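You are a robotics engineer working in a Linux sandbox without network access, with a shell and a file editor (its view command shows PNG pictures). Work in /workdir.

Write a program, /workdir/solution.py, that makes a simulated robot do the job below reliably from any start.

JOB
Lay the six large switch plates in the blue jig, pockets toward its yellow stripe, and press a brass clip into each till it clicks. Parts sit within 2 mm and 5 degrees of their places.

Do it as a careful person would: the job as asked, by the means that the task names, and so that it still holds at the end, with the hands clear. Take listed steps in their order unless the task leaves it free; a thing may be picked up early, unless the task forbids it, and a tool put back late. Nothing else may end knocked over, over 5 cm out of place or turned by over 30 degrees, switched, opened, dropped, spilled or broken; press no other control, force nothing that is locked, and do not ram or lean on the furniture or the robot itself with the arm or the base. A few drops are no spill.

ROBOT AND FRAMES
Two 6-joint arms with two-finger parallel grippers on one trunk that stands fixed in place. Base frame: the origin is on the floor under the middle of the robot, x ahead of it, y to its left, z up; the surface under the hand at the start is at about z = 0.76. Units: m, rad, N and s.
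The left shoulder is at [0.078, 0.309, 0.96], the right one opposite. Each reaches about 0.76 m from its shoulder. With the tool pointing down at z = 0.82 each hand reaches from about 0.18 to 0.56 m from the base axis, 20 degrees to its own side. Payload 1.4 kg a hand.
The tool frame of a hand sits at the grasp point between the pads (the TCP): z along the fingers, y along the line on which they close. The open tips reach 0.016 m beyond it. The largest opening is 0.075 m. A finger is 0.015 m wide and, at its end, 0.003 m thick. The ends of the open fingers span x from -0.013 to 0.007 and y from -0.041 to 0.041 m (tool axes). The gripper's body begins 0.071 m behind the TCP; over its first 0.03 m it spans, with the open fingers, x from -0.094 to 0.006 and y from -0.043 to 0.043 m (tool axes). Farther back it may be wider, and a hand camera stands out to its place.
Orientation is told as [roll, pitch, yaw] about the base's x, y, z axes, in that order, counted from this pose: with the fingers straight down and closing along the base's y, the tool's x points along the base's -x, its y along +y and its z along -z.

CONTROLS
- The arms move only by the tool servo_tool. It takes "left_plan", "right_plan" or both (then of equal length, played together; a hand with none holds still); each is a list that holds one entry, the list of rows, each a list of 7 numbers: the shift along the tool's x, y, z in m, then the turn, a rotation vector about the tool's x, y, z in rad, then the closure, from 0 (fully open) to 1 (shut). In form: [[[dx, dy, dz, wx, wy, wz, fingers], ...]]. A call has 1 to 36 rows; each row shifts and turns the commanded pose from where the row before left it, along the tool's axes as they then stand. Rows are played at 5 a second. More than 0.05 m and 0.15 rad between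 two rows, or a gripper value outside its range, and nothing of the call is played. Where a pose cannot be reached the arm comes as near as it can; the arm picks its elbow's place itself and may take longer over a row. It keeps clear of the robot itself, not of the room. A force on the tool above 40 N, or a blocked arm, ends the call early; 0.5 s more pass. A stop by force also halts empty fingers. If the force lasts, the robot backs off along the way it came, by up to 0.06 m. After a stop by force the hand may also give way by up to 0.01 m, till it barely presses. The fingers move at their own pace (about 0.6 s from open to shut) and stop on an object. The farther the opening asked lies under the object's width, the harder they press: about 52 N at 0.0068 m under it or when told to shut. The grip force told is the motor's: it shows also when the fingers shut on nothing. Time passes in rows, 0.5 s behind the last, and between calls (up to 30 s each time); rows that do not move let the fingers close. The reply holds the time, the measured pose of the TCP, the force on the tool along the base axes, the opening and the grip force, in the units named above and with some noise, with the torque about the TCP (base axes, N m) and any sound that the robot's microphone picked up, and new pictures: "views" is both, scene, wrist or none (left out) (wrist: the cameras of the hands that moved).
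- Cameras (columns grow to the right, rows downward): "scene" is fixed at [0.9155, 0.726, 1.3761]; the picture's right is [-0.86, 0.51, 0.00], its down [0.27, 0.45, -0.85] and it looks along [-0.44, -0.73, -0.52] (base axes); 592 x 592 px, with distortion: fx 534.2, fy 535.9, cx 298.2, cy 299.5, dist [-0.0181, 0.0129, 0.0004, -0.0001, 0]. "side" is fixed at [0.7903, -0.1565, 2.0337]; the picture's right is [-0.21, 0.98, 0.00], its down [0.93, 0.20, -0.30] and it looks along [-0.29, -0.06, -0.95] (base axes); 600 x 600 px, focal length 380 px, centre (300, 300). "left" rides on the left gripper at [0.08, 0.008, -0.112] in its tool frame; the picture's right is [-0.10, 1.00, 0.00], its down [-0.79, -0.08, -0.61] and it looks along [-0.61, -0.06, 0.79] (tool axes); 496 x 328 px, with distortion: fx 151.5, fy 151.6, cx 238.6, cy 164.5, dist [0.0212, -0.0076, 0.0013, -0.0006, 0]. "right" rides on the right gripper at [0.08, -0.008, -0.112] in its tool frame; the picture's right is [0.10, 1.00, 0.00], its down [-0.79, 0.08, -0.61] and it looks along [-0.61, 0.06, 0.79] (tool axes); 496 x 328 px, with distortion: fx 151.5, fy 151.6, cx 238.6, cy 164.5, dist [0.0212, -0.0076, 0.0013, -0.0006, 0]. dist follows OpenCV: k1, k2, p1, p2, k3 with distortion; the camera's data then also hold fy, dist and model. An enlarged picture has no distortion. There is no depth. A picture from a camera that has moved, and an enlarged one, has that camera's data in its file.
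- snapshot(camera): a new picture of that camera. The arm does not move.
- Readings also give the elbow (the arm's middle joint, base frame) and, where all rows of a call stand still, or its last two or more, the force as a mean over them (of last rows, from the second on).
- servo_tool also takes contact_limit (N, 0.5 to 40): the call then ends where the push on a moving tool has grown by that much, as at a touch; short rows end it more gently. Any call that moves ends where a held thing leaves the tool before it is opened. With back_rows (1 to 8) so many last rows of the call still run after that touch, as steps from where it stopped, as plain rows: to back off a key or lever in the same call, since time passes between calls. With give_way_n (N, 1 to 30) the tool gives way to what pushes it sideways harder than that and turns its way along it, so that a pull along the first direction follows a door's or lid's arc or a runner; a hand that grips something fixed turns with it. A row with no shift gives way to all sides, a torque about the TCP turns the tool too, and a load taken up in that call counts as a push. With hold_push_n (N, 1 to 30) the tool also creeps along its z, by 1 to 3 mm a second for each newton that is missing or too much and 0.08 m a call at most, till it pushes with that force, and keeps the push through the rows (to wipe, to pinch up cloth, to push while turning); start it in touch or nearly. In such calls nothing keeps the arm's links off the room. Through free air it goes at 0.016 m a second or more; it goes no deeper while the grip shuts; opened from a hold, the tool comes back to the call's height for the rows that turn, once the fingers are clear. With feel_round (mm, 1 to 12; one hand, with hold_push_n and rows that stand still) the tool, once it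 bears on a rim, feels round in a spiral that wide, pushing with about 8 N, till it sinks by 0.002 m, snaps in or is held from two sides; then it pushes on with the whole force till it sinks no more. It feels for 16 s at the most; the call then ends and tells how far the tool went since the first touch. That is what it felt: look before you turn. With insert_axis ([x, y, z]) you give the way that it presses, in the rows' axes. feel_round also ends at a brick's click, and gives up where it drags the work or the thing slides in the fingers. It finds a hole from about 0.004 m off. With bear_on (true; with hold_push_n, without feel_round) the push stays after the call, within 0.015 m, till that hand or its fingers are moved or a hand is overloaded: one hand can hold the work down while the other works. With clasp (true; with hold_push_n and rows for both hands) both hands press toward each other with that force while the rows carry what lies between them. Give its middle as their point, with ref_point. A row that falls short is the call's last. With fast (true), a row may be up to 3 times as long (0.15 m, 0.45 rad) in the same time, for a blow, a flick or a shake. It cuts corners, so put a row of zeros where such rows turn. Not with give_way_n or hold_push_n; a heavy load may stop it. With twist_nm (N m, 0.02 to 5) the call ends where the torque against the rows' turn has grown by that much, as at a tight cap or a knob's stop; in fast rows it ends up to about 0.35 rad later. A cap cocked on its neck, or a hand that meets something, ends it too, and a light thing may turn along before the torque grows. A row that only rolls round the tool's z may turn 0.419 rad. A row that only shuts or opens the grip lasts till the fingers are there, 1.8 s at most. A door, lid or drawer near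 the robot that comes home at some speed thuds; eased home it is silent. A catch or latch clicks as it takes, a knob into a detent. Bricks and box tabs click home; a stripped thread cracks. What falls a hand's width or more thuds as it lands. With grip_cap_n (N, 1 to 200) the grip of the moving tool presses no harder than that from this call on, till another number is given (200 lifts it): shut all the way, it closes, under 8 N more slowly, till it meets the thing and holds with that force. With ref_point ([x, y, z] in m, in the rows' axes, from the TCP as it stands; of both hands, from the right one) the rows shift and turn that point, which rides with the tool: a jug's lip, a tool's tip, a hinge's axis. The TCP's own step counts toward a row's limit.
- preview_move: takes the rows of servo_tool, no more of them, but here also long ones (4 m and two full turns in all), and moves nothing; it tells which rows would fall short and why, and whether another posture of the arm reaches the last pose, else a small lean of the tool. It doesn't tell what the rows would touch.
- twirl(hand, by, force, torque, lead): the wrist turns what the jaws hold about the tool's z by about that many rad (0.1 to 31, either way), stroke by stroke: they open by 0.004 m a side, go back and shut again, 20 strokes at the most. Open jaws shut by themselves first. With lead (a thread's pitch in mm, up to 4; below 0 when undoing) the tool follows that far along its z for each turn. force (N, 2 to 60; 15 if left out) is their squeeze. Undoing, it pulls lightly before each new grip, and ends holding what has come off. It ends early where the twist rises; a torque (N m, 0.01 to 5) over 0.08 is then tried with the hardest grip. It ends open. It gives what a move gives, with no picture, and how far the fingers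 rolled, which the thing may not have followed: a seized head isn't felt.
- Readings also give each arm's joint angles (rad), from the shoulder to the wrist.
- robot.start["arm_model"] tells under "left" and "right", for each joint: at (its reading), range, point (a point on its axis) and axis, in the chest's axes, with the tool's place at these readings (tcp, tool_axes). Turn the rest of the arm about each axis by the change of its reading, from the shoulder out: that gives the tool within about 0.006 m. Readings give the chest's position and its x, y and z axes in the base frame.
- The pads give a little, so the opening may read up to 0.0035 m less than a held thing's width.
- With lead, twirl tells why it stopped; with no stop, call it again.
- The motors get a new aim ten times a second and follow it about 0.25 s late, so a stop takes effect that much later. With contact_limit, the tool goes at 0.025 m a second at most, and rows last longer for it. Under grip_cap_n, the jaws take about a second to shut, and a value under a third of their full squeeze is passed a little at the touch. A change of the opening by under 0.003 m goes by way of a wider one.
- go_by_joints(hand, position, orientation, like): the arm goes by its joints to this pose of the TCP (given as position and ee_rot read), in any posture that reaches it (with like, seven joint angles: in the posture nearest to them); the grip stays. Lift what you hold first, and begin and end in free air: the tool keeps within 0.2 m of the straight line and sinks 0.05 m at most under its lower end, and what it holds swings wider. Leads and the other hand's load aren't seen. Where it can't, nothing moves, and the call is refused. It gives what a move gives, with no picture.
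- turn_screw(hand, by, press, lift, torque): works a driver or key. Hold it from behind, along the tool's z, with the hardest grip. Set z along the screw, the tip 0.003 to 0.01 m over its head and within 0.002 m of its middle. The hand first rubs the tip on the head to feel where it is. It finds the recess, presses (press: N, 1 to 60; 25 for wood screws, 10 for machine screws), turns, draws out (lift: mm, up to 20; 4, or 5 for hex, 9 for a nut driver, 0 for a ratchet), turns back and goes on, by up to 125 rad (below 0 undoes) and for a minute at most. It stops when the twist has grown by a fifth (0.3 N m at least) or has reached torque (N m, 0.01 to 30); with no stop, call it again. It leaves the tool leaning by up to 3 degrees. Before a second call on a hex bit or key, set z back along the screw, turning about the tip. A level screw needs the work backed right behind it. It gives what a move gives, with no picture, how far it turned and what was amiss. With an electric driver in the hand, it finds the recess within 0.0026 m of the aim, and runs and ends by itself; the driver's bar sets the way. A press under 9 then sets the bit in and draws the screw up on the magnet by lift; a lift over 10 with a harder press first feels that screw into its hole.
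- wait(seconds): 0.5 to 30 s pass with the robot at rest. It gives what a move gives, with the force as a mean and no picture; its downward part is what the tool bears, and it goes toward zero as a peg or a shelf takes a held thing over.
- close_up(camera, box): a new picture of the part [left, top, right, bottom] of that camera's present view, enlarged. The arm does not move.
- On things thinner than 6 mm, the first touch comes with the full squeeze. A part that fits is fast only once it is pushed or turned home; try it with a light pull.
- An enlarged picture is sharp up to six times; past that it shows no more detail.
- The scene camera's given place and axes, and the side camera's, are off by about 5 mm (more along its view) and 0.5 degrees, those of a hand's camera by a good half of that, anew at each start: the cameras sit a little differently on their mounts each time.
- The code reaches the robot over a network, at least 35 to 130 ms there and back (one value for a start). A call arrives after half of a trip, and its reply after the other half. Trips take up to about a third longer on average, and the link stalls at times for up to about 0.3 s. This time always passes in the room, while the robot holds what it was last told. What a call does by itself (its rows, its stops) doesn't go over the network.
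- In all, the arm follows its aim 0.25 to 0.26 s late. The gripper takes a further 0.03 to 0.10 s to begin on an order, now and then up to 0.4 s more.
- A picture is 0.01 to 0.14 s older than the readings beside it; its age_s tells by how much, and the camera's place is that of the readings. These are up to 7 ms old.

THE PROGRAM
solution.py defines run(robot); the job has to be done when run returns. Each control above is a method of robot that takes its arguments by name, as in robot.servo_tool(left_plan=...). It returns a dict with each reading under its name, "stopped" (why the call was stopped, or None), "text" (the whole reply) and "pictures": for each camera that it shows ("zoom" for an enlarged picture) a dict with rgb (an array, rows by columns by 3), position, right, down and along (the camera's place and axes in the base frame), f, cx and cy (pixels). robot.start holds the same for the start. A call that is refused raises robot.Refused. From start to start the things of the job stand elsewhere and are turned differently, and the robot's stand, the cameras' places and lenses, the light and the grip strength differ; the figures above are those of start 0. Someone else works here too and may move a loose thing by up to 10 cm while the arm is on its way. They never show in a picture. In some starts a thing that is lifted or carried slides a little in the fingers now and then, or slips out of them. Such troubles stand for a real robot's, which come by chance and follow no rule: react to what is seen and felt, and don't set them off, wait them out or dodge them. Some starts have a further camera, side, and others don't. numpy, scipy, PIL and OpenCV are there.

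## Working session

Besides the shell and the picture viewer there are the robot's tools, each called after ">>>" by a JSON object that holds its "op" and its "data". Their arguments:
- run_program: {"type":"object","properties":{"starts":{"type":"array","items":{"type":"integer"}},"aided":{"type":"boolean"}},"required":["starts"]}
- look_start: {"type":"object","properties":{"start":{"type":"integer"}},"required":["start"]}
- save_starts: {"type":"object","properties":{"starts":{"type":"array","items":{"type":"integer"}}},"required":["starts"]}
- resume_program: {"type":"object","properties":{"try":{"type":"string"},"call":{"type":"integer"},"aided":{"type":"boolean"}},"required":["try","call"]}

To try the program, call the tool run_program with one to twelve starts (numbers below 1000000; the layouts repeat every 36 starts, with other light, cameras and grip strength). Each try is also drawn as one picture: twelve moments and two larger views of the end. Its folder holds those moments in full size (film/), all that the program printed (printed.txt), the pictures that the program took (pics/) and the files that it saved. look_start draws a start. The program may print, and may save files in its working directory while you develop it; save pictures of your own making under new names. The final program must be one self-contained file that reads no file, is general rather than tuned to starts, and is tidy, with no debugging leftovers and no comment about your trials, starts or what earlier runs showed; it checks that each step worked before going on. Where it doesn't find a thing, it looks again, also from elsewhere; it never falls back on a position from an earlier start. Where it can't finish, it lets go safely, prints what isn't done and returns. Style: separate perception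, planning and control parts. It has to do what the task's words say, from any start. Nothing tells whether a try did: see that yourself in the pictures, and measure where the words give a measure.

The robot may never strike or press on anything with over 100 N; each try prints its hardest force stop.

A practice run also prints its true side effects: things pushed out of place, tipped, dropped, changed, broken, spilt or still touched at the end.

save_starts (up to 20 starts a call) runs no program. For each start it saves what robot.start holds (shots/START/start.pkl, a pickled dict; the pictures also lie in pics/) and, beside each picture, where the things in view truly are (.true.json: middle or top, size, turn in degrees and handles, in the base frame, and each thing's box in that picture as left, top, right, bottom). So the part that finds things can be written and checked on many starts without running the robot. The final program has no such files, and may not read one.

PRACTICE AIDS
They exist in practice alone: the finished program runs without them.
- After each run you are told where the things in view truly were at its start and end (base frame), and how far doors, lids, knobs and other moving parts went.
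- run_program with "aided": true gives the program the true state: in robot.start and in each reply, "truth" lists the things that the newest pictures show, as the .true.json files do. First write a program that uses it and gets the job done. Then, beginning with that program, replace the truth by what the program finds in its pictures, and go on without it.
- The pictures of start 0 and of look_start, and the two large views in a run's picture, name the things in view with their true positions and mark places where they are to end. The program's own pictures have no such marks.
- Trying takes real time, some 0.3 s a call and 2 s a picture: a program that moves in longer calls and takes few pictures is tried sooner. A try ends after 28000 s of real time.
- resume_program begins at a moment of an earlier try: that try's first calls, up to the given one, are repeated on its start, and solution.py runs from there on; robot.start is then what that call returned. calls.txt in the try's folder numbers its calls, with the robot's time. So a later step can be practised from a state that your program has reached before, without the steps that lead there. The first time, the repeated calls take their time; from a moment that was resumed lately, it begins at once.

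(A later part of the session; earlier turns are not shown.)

```bash
cd /workdir && wc -l src/*.py && cat src/a_head.py
```

```text
   215 src/a_head.py
   677 src/b_see.py
   366 src/c_plan.py
   175 src/d_ctl.py
   586 src/e_job.py
    22 src/x1.py
    71 src/x2.py
    18 src/x3.py
    21 src/x4.py
    19 src/x5.py
    36 src/z_debug.py
  2206 total
"""Lay six switch plates in the blue jig and click a brass clip into each.

The file has five parts: geometry and the arm model, perception, planning,
control of one arm, and the job itself.  Poses are 4 x 4 matrices in the base
frame.  A part's frame has its origin in the middle of its foot and x along its
length (on a plate: toward the pocket).  The jig's frame has its origin in the
middle of its top face and x toward the stripe.
"""
import itertools
import re
from contextlib import suppress
from dataclasses import dataclass, field, replace
from functools import cached_property

import cv2
import numpy as np
from scipy import fft
from scipy.optimize import least_squares, linear_sum_assignment
from scipy.spatial.transform import Rotation

MM = 1e-3
DEG = np.pi / 180
TABLE_Z = 0.76


class Setback(Exception):
    """A step did not work; the job looks again and carries on."""


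# ======================================================================
# Geometry and the arm model
# ======================================================================

def rot_x(angle):
    c, s = np.cos(angle), np.sin(angle)
    return np.array([[1, 0, 0], [0, c, -s], [0, s, c]])


def rot_y(angle):
    c, s = np.cos(angle), np.sin(angle)
    return np.array([[c, 0, s], [0, 1, 0], [-s, 0, c]])


def rot_z(angle):
    c, s = np.cos(angle), np.sin(angle)
    return np.array([[c, -s, 0], [s, c, 0], [0, 0, 1]])


def make_pose(position=(0, 0, 0), rotation=np.eye(3)):
    pose = np.eye(4)
    pose[:3, :3], pose[:3, 3] = rotation, position
    return pose


def inverse(pose):
    return make_pose(-pose[:3, :3].T @ pose[:3, 3], pose[:3, :3].T)


def carry(pose, points):
    """Points given in the frame `pose`, expressed in its parent frame."""
    return np.asarray(points, float) @ pose[:3, :3].T + pose[:3, 3]


def nudged(pose, step):
    """The pose after a shift and a turn (six numbers) along its own axes."""
    step = np.asarray(step, float)
    return pose @ make_pose(step[:3], Rotation.from_rotvec(step[3:]).as_matrix())


def step_between(a, b):
    """The six numbers that nudge pose a into pose b."""
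    change = inverse(a) @ b
    return np.r_[change[:3, 3], Rotation.from_matrix(change[:3, :3]).as_rotvec()]


def raised(pose, height):
    return make_pose((0, 0, height)) @ pose


def yaw_of(pose):
    return np.arctan2(pose[1, 0], pose[0, 0])


def lean_of(pose):
    return np.arccos(np.clip(pose[2, 2], -1, 1))


def wrapped(angle, period=2 * np.pi):
    return (angle + period / 2) % period - period / 2


def lying_frame(pose, size):
    """The frame of the face that a box lies on, and the box's size along that frame's axes."""
    turns = [rot_x(quarter * np.pi / 2) for quarter in range(4)] + [rot_y(np.pi / 2), rot_y(-np.pi / 2)]
    turn = max(turns, key=lambda turn: pose[2, :3] @ turn[:, 2])
    turned = np.abs(turn.T) @ size
    return pose @ make_pose((0, 0, size[2] / 2), turn) @ make_pose((0, 0, -turned[2] / 2)), turned


def levelled(pose, like, period):
    """The pose set upright and turned by whole periods to face most nearly as `like` does."""
    return make_pose(pose[:3, 3], rot_z(yaw_of(like) + wrapped(yaw_of(pose) - yaw_of(like), period)))


def distance(a, b):
    """Horizontal distance between two poses."""
    return np.hypot(*(a[:2, 3] - b[:2, 3]))


def grid(*steps):
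    """All combinations of some coordinates given in mm."""
    return np.array(list(itertools.product(*steps))) * MM


def box_corners(half_x, half_y, bottom, top):
    return np.array(list(itertools.product((-half_x, half_x), (-half_y, half_y), (bottom, top))))


POINTING_DOWN = np.diag([-1.0, 1.0, -1.0])
TIP_Z = 16 * MM
TIP_FRONT, TIP_BACK = 7 * MM, -4.5 * MM
FULL_OPENING = 75 * MM

# Sections of a finger along the tool's z: (z, thickness, x of its back edge).
FINGER_SECTIONS = np.array([(16, 3, -4.5), (8, 4, -13), (-12, 7, -30), (-48, 24, -65), (-72, 26, -90)]) * MM


def hand_rotation(yaw, tilt=0.0, roll=0.0):
    """Tool axes for a hand that faces `yaw` and whose fingers lean forward by `tilt`."""
    return rot_z(yaw) @ rot_y(-tilt) @ rot_x(roll) @ POINTING_DOWN


class ArmModel:
    """Kinematics of one arm.

    The joints are base, shoulder, elbow, wrist pitch, wrist roll and spin; at
    zero the upper arm is upright and the tool points down.  `nominal` is the
    pose that the motors report, `actual` the one that calibration expects.
    """

    RADIAL, UPPER, FORE, WRIST = 0.02, 0.264, np.array([0.245, 0, 0.06]), 0.074
    TOOL = np.array([-0.044, 0, -0.1663])
    REACH = 0.76
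    LOWER_LIMITS = np.array([-2.0, -1.0, -1.04, -2.6, -1.4, -1.98])
    UPPER_LIMITS = np.array([2.0, 1.95, 1.2, -0.09, 1.4, 1.98])

    # Errors: joint offsets, camera mount, sag per unit of load, backlash, and the base's place.
    TYPICAL = np.r_[np.zeros(12), 0, 0.012, 0.005, 0.17, 0.16, 0,
                    -0.003, -0.001, -0.0003, -0.0007, -0.002, -0.0013, np.zeros(3)]
    SPREAD = np.r_[0.008, 0.02, 0.02, 0.05, 0.04, 0.04, [3 * MM] * 3, [0.005] * 3,
                   1e-4, 0.004, 0.006, 0.03, 0.05, 1e-4, [0.001] * 6, 10 * MM, 10 * MM, 5 * MM]

    def __init__(self, side, mount):
        self.side = side
        self.base = np.array([0.06, 0.3 * side, 0.96])
        self.stated_mount = mount
        self.errors = self.TYPICAL.copy()

    @property
    def mount(self):
        """The camera's pose in the tool frame."""
        return nudged(self.stated_mount, self.errors[6:12])

    def nominal(self, q):
        turn = rot_z(q[0])
        place = self.base + turn @ (self.RADIAL, 0, 0)
        for angle, link in zip(q[1:4], ((0, 0, self.UPPER), self.FORE, (0, 0, -self.WRIST))):
            turn = turn @ rot_y(angle)
            place = place + turn @ link
        turn = turn @ rot_x(q[4]) @ rot_z(q[5])
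        return make_pose(place + turn @ self.TOOL, turn @ POINTING_DOWN)

    def solve(self, pose):
        """Joints with this nominal pose; beyond reach, those of the stretched arm."""
        turn = pose[:3, :3] @ POINTING_DOWN
        wrist = pose[:3, 3] - turn @ self.TOOL - self.base
        base = np.arctan2(wrist[1], wrist[0])
        hand = rot_z(-base) @ turn
        pitch = np.arctan2(hand[0, 2], hand[2, 2])
        out = np.hypot(wrist[0], wrist[1]) - self.RADIAL + self.WRIST * np.sin(pitch)
        up = wrist[2] + self.WRIST * np.cos(pitch)
        a, b = self.UPPER, np.linalg.norm(self.FORE)
        bend = np.arccos(np.clip((out ** 2 + up ** 2 - a ** 2 - b ** 2) / (2 * a * b), -1, 1))
        shoulder = np.arctan2(out, up) - np.arctan2(b * np.sin(bend), a + b * np.cos(bend))
        elbow = bend - np.arctan2(self.FORE[0], self.FORE[2])
        return np.array([base, shoulder, elbow, pitch - shoulder - elbow,
                         -np.arcsin(hand[1, 2]), np.arctan2(hand[1, 0], hand[1, 1])])

    def loads(self, q):
        """Rough gravity torque on each joint, in kg m."""
        pitch = rot_y(q[1] + q[2] + q[3])
        hand = pitch @ rot_x(q[4]) @ rot_z(q[5]) @ (-0.005, 0, -0.05)
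        wrist = hand[0] - self.WRIST * pitch[0, 2]
        fore = 2 * (rot_y(q[1] + q[2]) @ self.FORE)[0] + wrist
        return np.array([0, 3 * self.UPPER * np.sin(q[1]) + fore, fore, wrist, -hand[1] * pitch[2, 2], 0])

    def deviation(self, q, play):
        return self.errors[:6] + self.errors[12:18] * self.loads(q) + self.errors[18:24] * play

    def actual(self, q, play=0.0):
        """`play` tells for each joint which way it moved last, from -1 to 1."""
        return make_pose(self.errors[24:]) @ self.nominal(q + self.deviation(q, play))

    def motors(self, pose, play=0.0):
        """Motor angles that put the tool at this actual pose."""
        true = self.solve(make_pose(-self.errors[24:]) @ pose)
        return true - self.deviation(true - self.deviation(true, play), play)

    def slack(self, pose):
        """How far (rad) the tightest joint is inside its limits; below 0 if out of reach."""
        q = self.motors(pose)
        return np.minimum(q - self.LOWER_LIMITS, self.UPPER_LIMITS - q).min()

    def bearing(self, point):
        return np.arctan2(point[1] - self.base[1], point[0] - self.base[0])
```

```bash
cd /workdir && sed -n 1,430p src/b_see.py
```

```text
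# ======================================================================
# Perception
# ======================================================================

def line_edges(start, end, pieces, trim, normal=(0, 0, 1), facing=0.0):
    """Pieces of an edge, given in mm, that shows where its face is turned to the camera.

    Each piece is a row of start, end, the face's normal and the least facing.
    """
    start, end = np.array(start, float), np.array(end, float)
    along = (end - start) / np.linalg.norm(end - start)
    stops = np.linspace(start + along * trim, end - along * trim, pieces + 1) * MM
    return [np.r_[a, b, normal, facing] for a, b in zip(stops, stops[1:])]


def rectangle_edges(x0, x1, half_y, z, pieces, trim, walls=0, face=1, facing=0.0, y=0.0):
    """Edges of a level rectangle that show with its top or bottom `face`, or with its outer or inner `walls` (1, -1)."""
    corners = [(x1, y - half_y, z), (x1, y + half_y, z), (x0, y + half_y, z), (x0, y - half_y, z)]
    outward = np.array([(1, 0, 0), (0, 1, 0), (-1, 0, 0), (0, -1, 0)])
    edges = []
    for i in range(4):
        normal = walls * outward[i] if walls else (0, 0, face)
        edges += line_edges(corners[i], corners[(i + 1) % 4], pieces[1 - i % 2], trim, normal, facing)
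    return edges


@dataclass(eq=False)
class Kind:
    """A kind of part: its size, the turn that maps it on itself, and its edges."""
    name: str
    size: np.ndarray
    period: float
    seat_depth: float
    edges: np.ndarray

    @property
    def corners(self):
        return box_corners(self.size[0] / 2, self.size[1] / 2, 0, self.size[2])


def plate_edges():
    return np.array(rectangle_edges(-27.8, 27.8, 12.35, 10, (8, 4), 2)
                    + rectangle_edges(-27.5, 27.5, 12.25, 0, (8, 4), 2, walls=1, facing=0.15)
                    + rectangle_edges(-1.3, 20.55, 6.95, 10, (5, 4), 1))


def clip_edges():
    edges = rectangle_edges(5, 10.3, 6.4, 12, (2, 4), 0.6) + rectangle_edges(-10.3, -5, 6.4, 12, (2, 4), 0.6)
    edges += rectangle_edges(-10.3, 10.3, 6.3, 0.4, (6, 4), 1, walls=1, facing=0.1)
    edges += rectangle_edges(-10.3, 10.3, 6.3, 0.4, (6, 4), 1, face=-1, facing=0.1)
    for sign in (-1, 1):
        edges += line_edges((-5, sign * 6.3, 11), (5, sign * 6.3, 11), 2, 1)
        edges += line_edges((-5, sign * 6.4, 11), (5, sign * 6.4, 11), 2, 1, (0, sign, 0), 0.5)
        edges += line_edges((sign * 10.4, -6.4, 12), (sign * 10.4, 6.4, 12), 2, 1, (sign, 0, 0), 0.5)
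    for sx, sy in itertools.product((-1, 1), repeat=2):
        edges += line_edges((sx * 5, sy * 6.4, 12), (sx * 10.4, sy * 6.4, 12), 1, 0.6, (0, sy, 0), 0.5)
        for normal in ((sx, 0, 0), (0, sy, 0)):
            edges += line_edges((sx * 10.5, sy * 6.5, 0), (sx * 10.5, sy * 6.5, 11), 2, 1, normal, 0.1)
    return np.array(edges)


PLATE = Kind("plate", np.array([56, 25, 10]) * MM, 2 * np.pi, 4 * MM, plate_edges())
CLIP = Kind("clip", np.array([21, 13, 12]) * MM, np.pi, 5 * MM, clip_edges())
CLIP_IN_PLATE = make_pose((9.65 * MM, 0, PLATE.size[2] - CLIP.seat_depth))
PLATE_RIM = np.r_[grid(range(-24, 25, 4), (-9.7, 9.7), [10]), grid((-24, 24), (-5, 0, 5), [10])]
PLATE_SURROUND = np.r_[grid(range(-34, 35, 2), (-24, -21, 21, 24), [5]), grid((-39, -36, 36, 39), range(-18, 19, 2), [5])]

# Standard deviations of the pose of a part that stands on the table, lies anyhow, or should be in its seat.
UPRIGHT = np.array([5 * MM, 5 * MM, 2.5 * MM, 0.012, 0.012, 0.15])
ASKEW = np.array([6 * MM, 6 * MM, 6 * MM, 0.2, 0.2, 0.2])
SEATED = np.array([2 * MM, 2 * MM, 1 * MM, 0.08, 0.05, 0.05])

SLOTS = range(6)
SLOT_PITCH = 42 * MM
JIG_SIZE = np.array([90, 275.2, 12]) * MM
JIG_CORNERS = box_corners(JIG_SIZE[0] / 2, JIG_SIZE[1] / 2, -JIG_SIZE[2], 0)
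JIG_TOP = JIG_CORNERS[1::2]
STRIPE = box_corners(6.5 * MM, 0.123, 0, 0) + (36.5 * MM, 0, 0)
JIG_OUTLINE = rectangle_edges(-45, 45, 137.6, 0, (6, 24), 6) + rectangle_edges(31.8, 41.2, 120.5, 0, (1, 24), 1)


def slot_pose(slot):
    """Where a plate sits in the jig's frame."""
    return make_pose((0, (slot - 2.5) * SLOT_PITCH, -PLATE.seat_depth))


def seat_pose(kind, slot):
    """Where a part of either kind belongs in the jig's frame."""
    return slot_pose(slot) if kind is PLATE else slot_pose(slot) @ CLIP_IN_PLATE


def jig_edges(filled=()):
    """Edges of the jig, with those of plates in the slots that are filled."""
    edges = JIG_OUTLINE + rectangle_edges(-45, 45, 137.6, -12, (6, 24), 6, walls=1, facing=0.2)
    for slot in SLOTS:
        y = slot_pose(slot)[1, 3] / MM
        if slot in filled:
            edges += rectangle_edges(-28, 28, 12.5, 6, (4, 2), 2, y=y)
        else:
            edges += rectangle_edges(-28.5, 28.5, 13.05, 0, (4, 2), 2, walls=-1, facing=0.3, y=y)
    return np.array(edges)


class Picture:
    """An enlarged picture, the pose it was taken from, and what the hand hides in it."""

    def __init__(self, shot, pose):
        self.rgb = np.ascontiguousarray(shot["rgb"])
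        self.focal, self.centre = shot["f"], np.array([shot["cx"], shot["cy"]]) - 0.5
        self.pose = pose
        self.soft = cv2.GaussianBlur(np.sqrt(self.rgb.astype(np.float32) / 255), (0, 0), 0.7)
        self.hidden = np.ones(self.rgb.shape[:2], np.uint8)
        self.hidden[2:-2, 2:-2] = 0

    def project(self, points):
        local = carry(inverse(self.pose), points)
        return local[..., :2] / np.maximum(local[..., 2:], 1e-3) * self.focal + self.centre

    def scale(self, pose):
        """Pixels to a millimetre at a pose."""
        return self.focal * MM / np.linalg.norm(pose[:3, 3] - self.pose[:3, 3])

    def silhouette(self, solids, margin):
        """Mask of some convex solids, each given by its corners, widened by `margin` pixels."""
        mask = np.zeros_like(self.hidden)
        for corners in solids:
            hull = cv2.convexHull(np.round(self.project(corners).clip(-1e4, 1e4)).astype(np.int32))
            cv2.fillConvexPoly(mask, hull, 1)
            cv2.polylines(mask, [hull], True, 1, 2 * int(margin) + 1)
        return mask

    def hide(self, solids, margin):
        self.hidden |= self.silhouette(solids, margin)

    def hide_hand(self, tool, opening, doubt):
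        solids = [box_corners(0.05, 0.08, -0.09, -0.058) + (-0.04, 0, 0)]
        for side in (-1, 1):
            for pair in zip(FINGER_SECTIONS, FINGER_SECTIONS[1:]):
                solids.append([(x, side * (opening / 2 + y), z) for z, thickness, back in pair
                               for x in (TIP_FRONT, back) for y in (0, thickness)])
        self.hide([carry(tool, solid) for solid in solids], 2 + doubt * self.focal / 0.14)

    def sample(self, image, pixels, outside=0):
        pixels = pixels.astype(np.float32)
        return cv2.remap(image, pixels[..., 0], pixels[..., 1], cv2.INTER_LINEAR, borderValue=outside)

    @cached_property
    def colours(self):
        """How much each pixel is jig blue, and how much brass or yellow, from 0 to 1."""
        red, green, blue = cv2.split(cv2.GaussianBlur(self.rgb.astype(np.float32), (0, 0), 0.8))
        blueness, yellowness = (blue - red) / (blue + 15), (green - blue) / (red + 15)
        return np.dstack([(blueness - 0.3) / 0.15 + 0.5, (yellowness - 0.25) / 0.1 + 0.5]).clip(0, 1)

    def slid(self, pose, rise):
        """The pose moved along its line of sight until it is `rise` higher."""
        sight = pose[:3, 3] - self.pose[:3, 3]
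        return make_pose(sight * rise / sight[2]) @ pose

    @cached_property
    def grey(self):
        return self.soft.mean(2)

    def roughness(self, pose):
        """How much fine detail there is at each pixel, for a thing as far away as a pose."""
        return np.abs(self.grey - cv2.GaussianBlur(self.grey, (0, 0), 1.2 * self.scale(pose)))

    @cached_property
    def glare(self):
        """Where the picture is so bright that brass would lose its colour."""
        green = cv2.GaussianBlur(self.rgb[..., 1], (0, 0), 0.8).astype(np.float32)
        return np.clip((green / max(green.max(), 200) - 0.8) / 0.08, 0, 1)


@dataclass
class Fit:
    """A fitted pose, the share of its edges in view, and the share of those that was confirmed."""
    pose: np.ndarray
    score: float
    seen: float
    askew: bool = False


def find_edges(image, hidden, ends, reach):
    """For each projected piece of edge: the nearest clear image edge, its normal and weight."""
    along = ends[:, 1] - ends[:, 0]
    normal = along[:, ::-1] * (1, -1) / (np.linalg.norm(along, axis=1, keepdims=True) + 1e-9)
    radius = int(2 * reach + 2)
    steps = np.arange(-radius - 1, radius + 2)
    stations = ends[:, None, 0] + along[:, None] * ((np.arange(7) + 0.5) / 7)[:, None]
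    grid = (stations[:, :, None] + normal[:, None, None] * steps[:, None]).reshape(-1, len(steps), 2)
    grid = grid.astype(np.float32)
    profile = cv2.remap(image, grid[..., 0], grid[..., 1], cv2.INTER_LINEAR, borderMode=cv2.BORDER_REPLICATE)
    profile = profile.reshape(len(ends), 7, len(steps), -1).mean(1)
    covered = cv2.remap(hidden, grid[..., 0], grid[..., 1], cv2.INTER_NEAREST, borderValue=1)
    covered = covered.reshape(len(ends), 7, -1).any(1)[:, 1:-1]
    slope, steps = np.linalg.norm(profile[:, 2:] - profile[:, :-2], axis=2), steps[1:-1]
    peak = np.zeros(slope.shape, bool)
    peak[:, 1:-1] = (slope[:, 1:-1] >= slope[:, 2:]) & (slope[:, 1:-1] > slope[:, :-2])
    peak &= ~covered
    best = np.argmax(peak * np.sqrt(slope) * np.exp(-0.5 * (steps / reach) ** 2), 1).clip(1, len(steps) - 2)
    rows = np.arange(len(ends))
    before, at, after = (slope[rows, best + i] for i in (-1, 0, 1))
    offset = steps[best] + np.clip(0.5 * (before - after) / (before - 2 * at + after - 1e-9), -0.5, 0.5)
    in_view = ~covered[:, radius]
    weight = np.clip(at / 0.03, 0, 1) ** 2 * peak[rows, best] * in_view
    return ends.mean(1) + normal * offset[:, None], normal, weight, in_view


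def fit_edges(picture, edges, start, spread, reaches, image=None, covers=()):
    """Align a model's edges with the picture, held to the start by six standard deviations."""
    image = picture.soft if image is None else image
    hidden = picture.hidden | picture.silhouette(covers, 3)
    view, stiffness, pose = inverse(picture.pose), np.asarray(spread, float) ** -2, start
    for reach in reaches:
        middles = (edges[:, :3] + edges[:, 3:6]) / 2
        sight = carry(inverse(pose), picture.pose[:3, 3]) - middles
        shown = (sight * edges[:, 6:9]).sum(1) > edges[:, 9] * np.linalg.norm(sight, axis=1)
        if not shown.any():
            return Fit(pose, 0.0, 0.0)
        middles = middles[shown]
        ends = picture.project(carry(pose, edges[shown, :6].reshape(-1, 2, 3)))
        target, normal, weight, in_view = find_edges(image, hidden, ends, reach)
        scale = max(reach / 2.5, 0.5)
        for _ in range(4):
            local = carry(view @ pose, middles)
            miss = ((picture.project(carry(pose, middles)) - target) * normal).sum(1)
            pull = np.c_[normal, -(normal * local[:, :2]).sum(1) / local[:, 2]] * picture.focal / local[:, 2:]
            pull = pull @ (view @ pose)[:3, :3]
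            jacobian = np.c_[pull, np.cross(middles, pull)]
            weighted = jacobian.T * weight / (scale ** 2 + miss ** 2) / 4
            pose = nudged(pose, -np.linalg.solve(weighted @ jacobian + np.diag(stiffness),
                                                 weighted @ miss + stiffness * step_between(start, pose)))
    confirmed = (np.sqrt(weight) * (np.abs(miss) < max(1.0, 0.3 * picture.scale(pose)))).sum()
    return Fit(pose, confirmed / max(in_view.sum(), 1), in_view.mean())


def edge_field(image, valid, blur):
    """Direction of an image's edges as a doubled angle, near 1 in length where they are clear."""
    image = cv2.GaussianBlur(image, (0, 0), blur)
    down, across = cv2.Sobel(image, -1, 0, 1) * blur / 8, cv2.Sobel(image, -1, 1, 0) * blur / 8
    dd, da, aa = (down * down).sum(2), (down * across).sum(2), (across * across).sum(2)
    valid = cv2.erode(valid.astype(np.uint8), np.ones((5, 5), np.uint8)) > 0
    noise = max(0.004, 3 * np.sqrt(np.median((dd + aa)[valid]))) if valid.any() else 1.0
    directions = np.dstack([aa - dd, -2 * da]) * (valid / (dd + aa + noise ** 2))[..., None]
    return cv2.GaussianBlur(directions.astype(np.float32), (0, 0), blur)


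class Overhead:
    """A square of a level plane as seen in a picture; rows run along x, columns along y."""

    def __init__(self, picture, centre, half, z, cell):
        self.picture, self.cell = picture, cell
        reach = int(half / cell)
        rows, columns = np.mgrid[-reach:reach + 1, -reach:reach + 1] * cell
        self.points = np.dstack([rows + centre[0], columns + centre[1], np.full(rows.shape, z)])
        self.pixels = picture.project(self.points)
        self.valid = picture.sample(picture.hidden.astype(np.float32), self.pixels, 1) < 0.01

    def warp(self, image):
        return self.picture.sample(image, self.pixels)

    def peaks(self, score, spacing, count):
        """The cells where a score is highest, at least `spacing` apart, with that score."""
        score = score.astype(np.float32)
        for _ in range(count):
            row, column = map(int, np.unravel_index(score.argmax(), score.shape))
            yield (row, column), score[row, column]
            cv2.circle(score, (column, row), int(spacing / self.cell), -1.0, -1)

    def search(self, features, stencil, yaws, spacing, count):
        """The best matches of a stencil, each as score and pose."""
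        size, half = len(features), len(stencil(0, self.cell)) // 2
        padded = (fft.next_fast_len(size + 2 * half, True),) * 2
        spectrum = fft.rfft2(features.astype(np.float32), padded, axes=(0, 1))
        scores = []
        for yaw in yaws:
            template = fft.rfft2(stencil(yaw, self.cell)[::-1, ::-1].astype(np.float32), padded, axes=(0, 1))
            scores.append(fft.irfft2((spectrum * template).sum(2), padded)[half:half + size, half:half + size])
        scores = np.array(scores)
        return [(score, make_pose(self.points[cell], rot_z(yaws[scores[:, cell[0], cell[1]].argmax()])))
                for cell, score in self.peaks(scores.max(0), spacing, count)]


def jig_stencil(yaw, cell):
    half = int(0.165 / cell)
    x, y, _ = np.moveaxis(np.dstack([*(np.mgrid[-half:half + 1, -half:half + 1] * cell),
                                     np.zeros((2 * half + 1,) * 2)]) @ rot_z(yaw), 2, 0)
    body = (abs(x) < JIG_SIZE[0] / 2) & (abs(y) < JIG_SIZE[1] / 2)
    stripe = (abs(x - 0.0365) < 0.008) & (abs(y) < 0.12)
    around = (abs(x) < JIG_SIZE[0] / 2 + 0.02) & (abs(y) < JIG_SIZE[1] / 2 + 0.02) & ~body
    return np.dstack([(body & ~stripe) * 1.0 - around, 3.0 * stripe]) / body.sum()


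def outline_stencil(kind):
    """Stencil of the edges on a part's top face."""
    top = kind.edges[kind.edges[:, 8] == 1]

    def stencil(yaw, cell):
        half = int(np.hypot(*kind.size[:2]) / 2 / cell) + 2
        starts, ends = top[:, :3] @ rot_z(yaw).T, top[:, 3:6] @ rot_z(yaw).T
        doubled = 2 * np.arctan2(*(ends - starts)[:, 1::-1].T)
        template = np.zeros((2 * half + 1, 2 * half + 1, 2))
        for share in (np.arange(6) + 0.5) / 6:
            cells = np.round((starts + share * (ends - starts))[:, :2] / cell).astype(int) + half
            np.add.at(template, tuple(cells.T), np.c_[np.cos(doubled), np.sin(doubled)])
        return template / (6 * len(top))
    return stencil


def fit_jig(picture, guess):
    """The empty jig, which may be some centimetres from the guess."""
    spread = np.r_[[0.03] * 3, [0.1] * 3]
    masks = cv2.GaussianBlur(picture.colours, (0, 0), 1.5)
    guess = fit_edges(picture, np.array(JIG_OUTLINE), guess, spread, (20, 14, 10, 7, 5, 3), image=masks).pose
    return fit_edges(picture, jig_edges(), guess, spread, (5, 3, 2, 1.5, 1.2))


def track_jig(picture, guess, filled, covers=()):
    """The jig in a close view, where it is within a few millimetres of the guess."""
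    reach = 2 * MM * picture.focal / np.linalg.norm(picture.pose[2, 3] - guess[2, 3])
    return fit_edges(picture, jig_edges(filled), guess, [1.5 * MM] * 3 + [0.005] * 3,
                     np.geomspace(max(reach, 2), 1.3, 5), covers=covers)


def find_jig(picture):
    """The jig, found by its colours anywhere before the robot, or None."""
    z = TABLE_Z + JIG_SIZE[2]
    overhead = Overhead(picture, (0.45, 0), 0.4, z, 4 * MM)
    features = overhead.warp(picture.colours) * overhead.valid[..., None]
    (score, guess), = overhead.search(features, jig_stencil, np.arange(0, 360, 4) * DEG, 0, 1)
    if score < 0.4:
        return None
    fit = fit_jig(picture, guess)
    return fit if fit.score > 0.7 and fit.seen > 0.5 else None


def likeness(picture, kind, poses):
    """How well the colours suit a part at each of some poses, from 0 to 1.

    A plate's rim is neither blue nor brass.  A clip is brass, which may
    glare or look dark; its top has a steel ball between two posts, and its other faces are plain.
    """
    def grade(image, points, worst, best, normal=None, facing=0.0):
        pixels = picture.project(np.einsum("nij,ej->nei", poses[:, :3, :3], points) + poses[:, None, :3, 3])
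        values = np.ma.array(picture.sample(image, pixels), mask=picture.sample(picture.hidden, pixels, 1) > 0)
        grades = np.clip((values.mean(1).filled(best) - worst) / (best - worst), 0, 1)
        return grades if normal is None else np.where(sight @ normal > facing, grades, 1)

    sight = np.einsum("nij,ni->nj", poses[:, :3, :3], picture.pose[:3, 3] - poses[:, :3, 3])
    sight /= np.linalg.norm(sight, axis=1, keepdims=True)
    if kind is PLATE:
        return grade(picture.colours.max(2), PLATE_RIM, 0.85, 0.2)
    scale, roughness = picture.scale(poses[0]), picture.roughness(poses[0])
    brass = picture.colours[..., 1]
    bright = np.maximum(brass, picture.glare)
    ball = np.r_[grid((-1.5, 0, 1.5), [0], [11.5]), grid([0], (-1.5, 1.5), [11.5])]
    grades = (grade(np.maximum(bright, picture.grey < 0.42), grid((-9, 0, 9), (-5, 5), [3]), 0.2, 0.6)
              * grade(bright, grid((-9, -6.5, 6.5, 9), (-4.5, 0, 4.5), [12]), 0.4, 0.8, (0, 0, 1), 0.3)
              * grade(cv2.GaussianBlur(brass, (0, 0), 0.5 * scale), ball, 1.0, 0.35, (0, 0, 1), 0.45))
    for normal in np.array([(1, 0, 0), (-1, 0, 0), (0, 1, 0), (0, -1, 0), (0, 0, -1)]):
        face = grid(*[[side] if side else (-0.45, 0, 0.45) for side in normal]) / MM * kind.size / 2
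        grades *= grade(roughness, face + (0, 0, kind.size[2] / 2), 0.06, 0.025, normal, 0.5)
    return grades


def fit_part(picture, kind, guess, spread=UPRIGHT, slack=1.5 * MM, covers=()):
    """Refine the pose of a part that is within about `slack` of the guess."""
    reaches = np.geomspace(max(slack / MM * picture.scale(guess), 2), 1.3, 5)
    fit = fit_edges(picture, kind.edges, guess, spread, reaches, covers=covers)
    fit.score *= likeness(picture, kind, fit.pose[None])[0]
    return fit


def around(pose, *choices):
    """All poses got by nudging one with up to six lists of steps, one list for each axis."""
    steps = np.array(list(itertools.product(*choices, *[[0.0]] * (6 - len(choices)))))
    changes = np.tile(np.eye(4), (len(steps), 1, 1))
    changes[:, :3, :3], changes[:, :3, 3] = Rotation.from_rotvec(steps[:, 3:]).as_matrix(), steps[:, :3]
    return pose @ changes


def fit_best(picture, kind, guesses, spread=UPRIGHT, count=3, covers=()):
    """Fit a part from those few of many guessed poses whose edges suit the picture best."""
    directions = edge_field(picture.soft, picture.hidden == 0, max(0.8, 0.45 * picture.scale(guesses[0])))
    turns, places = guesses[:, :3, :3], guesses[:, None, :3, 3]
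    starts, ends, normals = (np.einsum("nij,ej->nei", turns, kind.edges[:, i:i + 3]) for i in (0, 3, 6))
    sight = picture.pose[:3, 3] - places - starts
    shown = (sight * normals).sum(2) > kind.edges[:, 9] * np.linalg.norm(sight, axis=2)
    starts, ends = picture.project(starts + places), picture.project(ends + places)
    doubled = 2 * np.arctan2(*np.moveaxis(ends - starts, 2, 0))
    found = picture.sample(directions, (starts + ends) / 2)
    agreement = (found[..., 0] * np.cos(doubled) + found[..., 1] * np.sin(doubled)) * shown
    scores = agreement.sum(1) / np.sqrt(shown.sum(1) + 10) * likeness(picture, kind, guesses)
    fits, corners = [], np.einsum("nij,ej->nei", turns, kind.corners) + places
    for _ in range(count):
        best = scores.argmax()
        fits.append(fit_part(picture, kind, guesses[best], spread, 1 * MM, covers=covers))
        scores[np.abs(corners - corners[best]).max((1, 2)) < 3 * MM] = -np.inf
    return best_of(fits)


def fit_lying(picture, kind, guess, askew):
    """Refine the pose of a loose part from a close view."""
    steps = np.arange(-6, 7) * MM
    turns = around(make_pose(guess[:3, 3]), steps, steps, np.array([-4, -1, 2]) * MM, [0], [0], (-0.07, 0, 0.07))
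    return fit_best(picture, kind, turns @ make_pose(rotation=guess[:3, :3]), ASKEW if askew else UPRIGHT)


def fit_held(picture, kind, guess, quarter, thorough):
    """Refine the pose of a part in the fingers, which close along its y axis if `quarter` is even.

    One picture does not tell how deep the part sits, so that is kept.  If `thorough`,
    it may have slid far across the fingers or turned between them.
    """
    axis = 1 - quarter % 2
    spread = np.array([2 * MM, 2 * MM, 0.3 * MM, 0.01, 0.01, 0.01])
    spread[axis], spread[3 + axis] = 0.4 * MM, 0.02

    def search(slides, turns):
        steps = [slides * MM, slides * MM, [0], [0], [0]]
        steps[axis], steps[3 + axis] = [0], turns
        return fit_best(picture, kind, around(guess, *steps), spread)

    if not thorough:
        return fit_part(picture, kind, guess, spread, 0.8 * MM)
    fit = search(np.arange(-3, 3.1, 0.5), [0])
    if fit.score < 0.75:
        slid = search(np.arange(-12, 12.1, 0.5), np.arange(-8, 9) * 0.05)
```

```bash
cd /workdir && sed -n 430,680p src/b_see.py
```

```text
        slid = search(np.arange(-12, 12.1, 0.5), np.arange(-8, 9) * 0.05)
        if slid.score > max(fit.score + 0.2, 0.7):
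            return slid
    return fit


def outline_fits(picture, seat, covers=()):
    """Tell whether a plate's outline against the jig is that of a seated one.

    At the pocket's end more is allowed, since blue and yellow blur to grey there.
    """
    hidden, backdrop = picture.hidden | picture.silhouette(covers, 4), picture.colours.max(2)
    sight = carry(inverse(seat), picture.pose[:3, 3])
    across, misses = np.linspace(-3, 3, 25) * MM, []
    for axis, side, half in itertools.product((0, 1), (-1, 1), (-1, 1)):
        points = np.empty((3, len(across), 3))
        points[..., axis] = side * (PLATE.size[axis] / 2 + across)
        points[..., 1 - axis] = half * PLATE.size[1 - axis] * np.array([[0.2], [0.3], [0.4]])
        points[..., 2] = PLATE.seat_depth if side * sight[axis] > PLATE.size[axis] / 2 else PLATE.size[2]
        pixels = picture.project(carry(seat, points))
        shown = ~picture.sample(hidden, pixels, 1).any(1)
        if shown.any():
            miss = np.median(0.5 - picture.sample(backdrop, pixels).mean(1)[shown]) * np.ptp(across)
            misses.append(miss - 0.7 * MM * (axis == 0 and side > 0))
    DBG('outline', picture=picture, seat=seat, misses=np.array(misses) * 1e3, covers=covers)
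    return len(misses) >= 4 and np.abs(misses).max() < 1.5 * MM


def plate_sits(picture, seat, covers):
    fit = fit_part(picture, PLATE, seat, SEATED, covers=covers)
    off = step_between(seat, fit.pose)
    DBG('inspect', picture=picture, fit=fit, kind=PLATE, off=off * 1e3)
    level = (np.abs(off) < (2 * MM, 2 * MM, 2.5 * MM, 0.08, 0.035, 0.06)).all()
    return outline_fits(picture, seat, covers) and level and fit.score > 0.55


def clip_sits(picture, seat):
    fit = fit_part(picture, CLIP, seat, SEATED)
    DBG('inspect', picture=picture, fit=fit, kind=CLIP, off=step_between(seat, fit.pose) * 1e3)
    return fit.score > 0.35 and distance(seat, fit.pose) < 3 * MM


def plate_candidates(picture, centre, half, floor, known):
    """Poses at which the outline of a plate seems to show, outside some known solids."""
    overhead = Overhead(picture, centre, half + 0.03, floor + PLATE.size[2], 1 * MM)
    unknown = overhead.warp(picture.silhouette(known, 2)) == 0
    edges = edge_field(overhead.warp(picture.soft), overhead.valid, 0.8) * unknown[..., None]
    calm = np.clip(1.6 - 2 * cv2.blur(np.linalg.norm(edges, axis=2), (25, 25)), 0, 1)
    pale = cv2.dilate(1 - overhead.warp(picture.colours.max(2)), np.ones((5, 5)))
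    yaws = np.arange(0, 360, 5) * DEG
    matches = overhead.search(edges * (calm * pale)[..., None], outline_stencil(PLATE), yaws, 0.012, 8)
    return [raised(pose, -PLATE.size[2]) for score, pose in matches if score > 0.15]


def clip_candidates(picture, centre, half, floor, known, largest=np.inf):
    """Places of spots of brass, outside some known solids and outside patches over the `largest` area."""
    overhead = Overhead(picture, centre, half + 0.02, floor + CLIP.size[2] / 2, 1 * MM)
    brass = overhead.warp(picture.colours[..., 1] * (picture.silhouette(known, 2) == 0))
    _, patches, stats, _ = cv2.connectedComponentsWithStats((brass > 0.5).astype(np.uint8))
    brass[(patches > 0) & (stats[patches, cv2.CC_STAT_AREA] * overhead.cell ** 2 > largest)] = 0
    spots = cv2.GaussianBlur(brass, (0, 0), 6) - cv2.GaussianBlur(brass, (0, 0), 16)
    peaks = overhead.peaks(spots, 0.014, 10)
    return [make_pose((*overhead.points[cell][:2], floor)) for cell, score in peaks if score > 0.12]


def best_of(fits):
    return max(fits, key=lambda fit: fit.score + 0.3 * fit.seen)


def either_way(picture, fit, spread):
    """A plate's fit or the one turned round about the pocket, which may suit a partly hidden plate better."""
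    turned = fit.pose @ make_pose((2 * CLIP_IN_PLATE[0, 3], 0, 0), rot_z(np.pi))
    return best_of([fit, fit_part(picture, PLATE, turned, spread)])


def upright_plates(picture, centre, half, known):
    steps = np.arange(-3, 4) * 1.2 * MM
    for start in plate_candidates(picture, centre, half, TABLE_Z, known):
        guesses = around(start, steps, steps, [0], [0], [0], (-0.05, 0, 0.05, np.pi))
        yield either_way(picture, fit_best(picture, PLATE, guesses, count=2), UPRIGHT)


def upright_clips(picture, centre, half, known):
    steps = np.arange(-7, 8) * 1.2 * MM
    for start in clip_candidates(picture, centre, half, TABLE_Z, known):
        guesses = around(start, steps, steps, [0], [0], [0], np.arange(0, 180, 10) * DEG)
        yield fit_best(picture, CLIP, guesses, count=2)


def askew_plates(picture, centre, half, known):
    steps, top = np.arange(-2, 3) * 1.8 * MM, make_pose((0, 0, PLATE.size[2]))
    for start in plate_candidates(picture, centre, half, TABLE_Z + 10 * MM, known)[:5]:
        guesses = [around(picture.slid(start @ top, rise) @ make_pose(rotation=rot_z(turn)), steps, steps, [0],
                          np.arange(-2, 3) * 0.2, np.arange(-3, 4) * 0.12, (-0.08, 0, 0.08)) @ inverse(top)
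                   for rise in (-6 * MM, 5 * MM) for turn in (0, np.pi)]
        fit = best_of(fit_best(picture, PLATE, some, ASKEW, 2) for some in guesses)
        yield either_way(picture, fit_part(picture, PLATE, fit.pose, ASKEW, 2.5 * MM), ASKEW)


def askew_clips(picture, centre, half, known):
    steps, middle = np.arange(-4, 5) * 1.6 * MM, make_pose((0, 0, CLIP.size[2] / 2))
    tumbles = [rot_y(pitch) @ rot_x(roll) for pitch in (-0.4, 0, 0.4) for roll in np.linspace(0, np.pi, 9)]
    tumbles += [rot_y(pitch) for pitch in np.linspace(0.8, 2.35, 5)]
    for start in clip_candidates(picture, centre, half, TABLE_Z + 9 * MM, known, (40 * MM) ** 2)[:3]:
        turns = around(start @ middle, steps, steps, [0], [0], [0], np.arange(0, 360, 12) * DEG)
        fit = best_of(fit_best(picture, CLIP, turns @ make_pose(rotation=tumble) @ inverse(middle), ASKEW, 1)
                      for tumble in tumbles)
        yield best_of([fit, fit_part(picture, CLIP, fit.pose, ASKEW)])


def apart(picture, pose, jig):
    """How plain a plate's rim and the table round it look, from 0 to 1; on a heap of other things they do not."""
    roughness, level = picture.roughness(pose), 0.0
    for points, known in ((PLATE_RIM, []), (PLATE_SURROUND, [carry(jig, JIG_CORNERS)])):
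        pixels = picture.project(carry(pose, points))[None]
        shown = picture.sample(picture.hidden | picture.silhouette(known, 12), pixels, 1) == 0
        level += picture.sample(roughness, pixels)[shown].sum() / max(shown.sum(), 10)
    return np.clip((0.035 - level) / 0.021, 0, 1)


def distinct(kind, fits):
    """The convincing ones among some fits, one for each part."""
    found = []
    for fit in sorted(fits, key=lambda fit: 0.08 * fit.askew - fit.score):
        if fit.score > 0.6 and fit.seen > 0.8 and all(distance(fit.pose, f.pose) > 0.9 * kind.size[1] for f in found):
            found.append(fit)
    return found


def find_parts(picture, kind, centre, half, jig, filled, askew):
    """Loose parts of a kind within about `half` of a place: upright on the table or, if `askew`, lying anyhow."""
    def clear_of_jig(pose):
        corners = [picture.slid(make_pose(point), jig[2, 3] - point[2])[:3, 3] for point in carry(pose, kind.corners)]
        return (np.abs(carry(inverse(jig), corners))[1::2, :2] > JIG_SIZE[:2] / 2).any(1).all()

    def weighed(fits):
        return [replace(fit, score=fit.score * apart(picture, fit.pose, jig)) if kind is PLATE else fit for fit in fits]

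    upright, anyhow = (upright_plates, askew_plates) if kind is PLATE else (upright_clips, askew_clips)
    seats = [jig @ seat_pose(kind, slot) for slot in filled]
    known = [carry(jig, STRIPE)] + [carry(seat, kind.corners) for seat in seats]
    fits = distinct(kind, [fit for fit in weighed(upright(picture, centre, half, known)) if clear_of_jig(fit.pose)])
    if askew:
        known += [carry(fit.pose, kind.corners) for fit in fits if fit.score > 0.8]
        fits += [replace(fit, askew=True) for fit in weighed(anyhow(picture, centre, half, known))
                 if -8 * MM < carry(fit.pose, kind.corners)[:, 2].min() - TABLE_Z < 0.03]
    return [fit for fit in distinct(kind, fits) if all(distance(fit.pose, seat) > 8 * MM for seat in seats)]


class Clutter:
    """A map of where the table has looked plain, apart from the parts found on it."""

    CENTRE, HALF, CELL = np.array([0.45, 0.0]), 0.55, 2 * MM

    def __init__(self):
        self.level = np.ones((2 * int(self.HALF / self.CELL) + 1,) * 2, np.float32)

    def add(self, picture, solids):
        overhead = Overhead(picture, self.CENTRE, self.HALF, TABLE_Z, self.CELL)
        image = cv2.GaussianBlur(picture.soft, (0, 0), 1.0)
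        contrast = np.abs(cv2.Laplacian(image, -1, ksize=5)).max(2) * (picture.silhouette(solids, 10) == 0)
        level = overhead.warp(cv2.dilate(contrast, np.ones((3, 3))))
        near = np.linalg.norm(overhead.points - picture.pose[:3, 3], axis=2) < 0.45
        self.level = np.where(overhead.valid & near, np.minimum(self.level, level), self.level)

    def mark(self, pose):
        """Note that something lies under a pose."""
        row, column = np.round((pose[:2, 3] - self.CENTRE) / self.CELL).astype(int) + len(self.level) // 2
        cv2.circle(self.level, (int(column), int(row)), int(0.03 / self.CELL), 1.0, -1)

    def at(self, points):
        """The share of some points of the table that did not look plain."""
        cells = np.round((points[:, :2] - self.CENTRE) / self.CELL).astype(int) + len(self.level) // 2
        return (self.level[tuple(cells.clip(0, len(self.level) - 1).T)] > 0.5).mean()


def find_fingertips(picture, jig):
    """Pixels of the two fingertips against the jig, left one first, or None."""
    face = [(x, y, 0) for x in (-0.04, 0.027) for y in (-0.12, 0.12)]
    backdrop = picture.silhouette([carry(jig, face)], 0)
    fingers = cv2.morphologyEx((picture.colours[..., 0] < 0.5) * backdrop, cv2.MORPH_OPEN, np.ones((3, 3)))
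    count, labels, stats, _ = cv2.connectedComponentsWithStats(fingers)
    if count < 3:
        return None
    tips = []
    for label in 1 + np.argsort(stats[1:, cv2.CC_STAT_AREA])[-2:]:
        top = stats[label, cv2.CC_STAT_TOP]
        column = np.nonzero(labels[top:top + 4] == label)[1].mean()
        if top < 4 or not backdrop[top - 4, int(column)]:
            return None
        tips.append((column, top - 0.5))
    return np.array(sorted(tips))


def fingertip_points(opening):
    """The points of the tool that `find_fingertips` sees."""
    return np.array([(TIP_FRONT, side * (opening / 2 + 2 * MM), TIP_Z) for side in (-1, 1)])


class Calibration:
    """Fits both arm models and the jig's place to views of the jig and of the fingertips."""

    def __init__(self, models):
        self.models = models
        self.jig_views = {model: [] for model in models}
        self.tip_views = {model: [] for model in models}
        self.touch_views = {model: [] for model in models}
        self.jig = None

    def add_jig(self, model, q, play, picture, pose):
        self.jig_views[model].append((q, play, inverse(picture.pose) @ pose))
        if self.jig is None:
            self.jig = make_pose((*pose[:2, 3], TABLE_Z + JIG_SIZE[2]), rot_z(yaw_of(pose)))

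    def add_tips(self, model, opening, picture, pixels):
        self.tip_views[model].append((opening, (pixels - picture.centre) / picture.focal))

    def add_touch(self, model, picture, pose):
        """Note a view of the jig taken while the fingertips rest on it."""
        self.touch_views[model].append(inverse(pose) @ picture.pose)

    def misses(self, model, jig):
        """How far the model misses each of its views, in standard deviations."""
        mount, misses = model.mount, []
        for q, play, seen in self.jig_views[model]:
            miss = step_between(jig, model.actual(q, play) @ mount @ seen)
            misses.append(miss / (0.4 * MM, 0.4 * MM, 0.5 * MM, 0.002, 0.004, 0.0015))
        for camera in self.touch_views[model]:
            misses.append(carry(camera @ inverse(mount), [(0, 0, TIP_Z)])[:, 2] / (0.1 * MM))
        for opening, rays in self.tip_views[model]:
            local = carry(inverse(mount), fingertip_points(opening))
            misses.append((local[:, :2] / local[:, 2:] - rays).ravel() / 0.001)
        return misses

    def solve(self, models):
        count = len(ArmModel.TYPICAL)
        start = self.jig

        def residuals(x):
            self.jig = nudged(start, (x[0] * 0.01, x[1] * 0.01, 0, 0, 0, x[2] * 0.02))
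            terms = [x[3:]]
            for model, errors in zip(models, x[3:].reshape(-1, count)):
                model.errors = ArmModel.TYPICAL + errors * ArmModel.SPREAD
                terms += [miss / (1 + (miss / 3) ** 2) ** 0.25 for miss in self.misses(model, self.jig)]
            return np.concatenate(terms)

        x = np.concatenate([np.zeros(3)] + [(m.errors - ArmModel.TYPICAL) / ArmModel.SPREAD for m in models])
        residuals(least_squares(residuals, x, max_nfev=25, ftol=1e-4).x)
```

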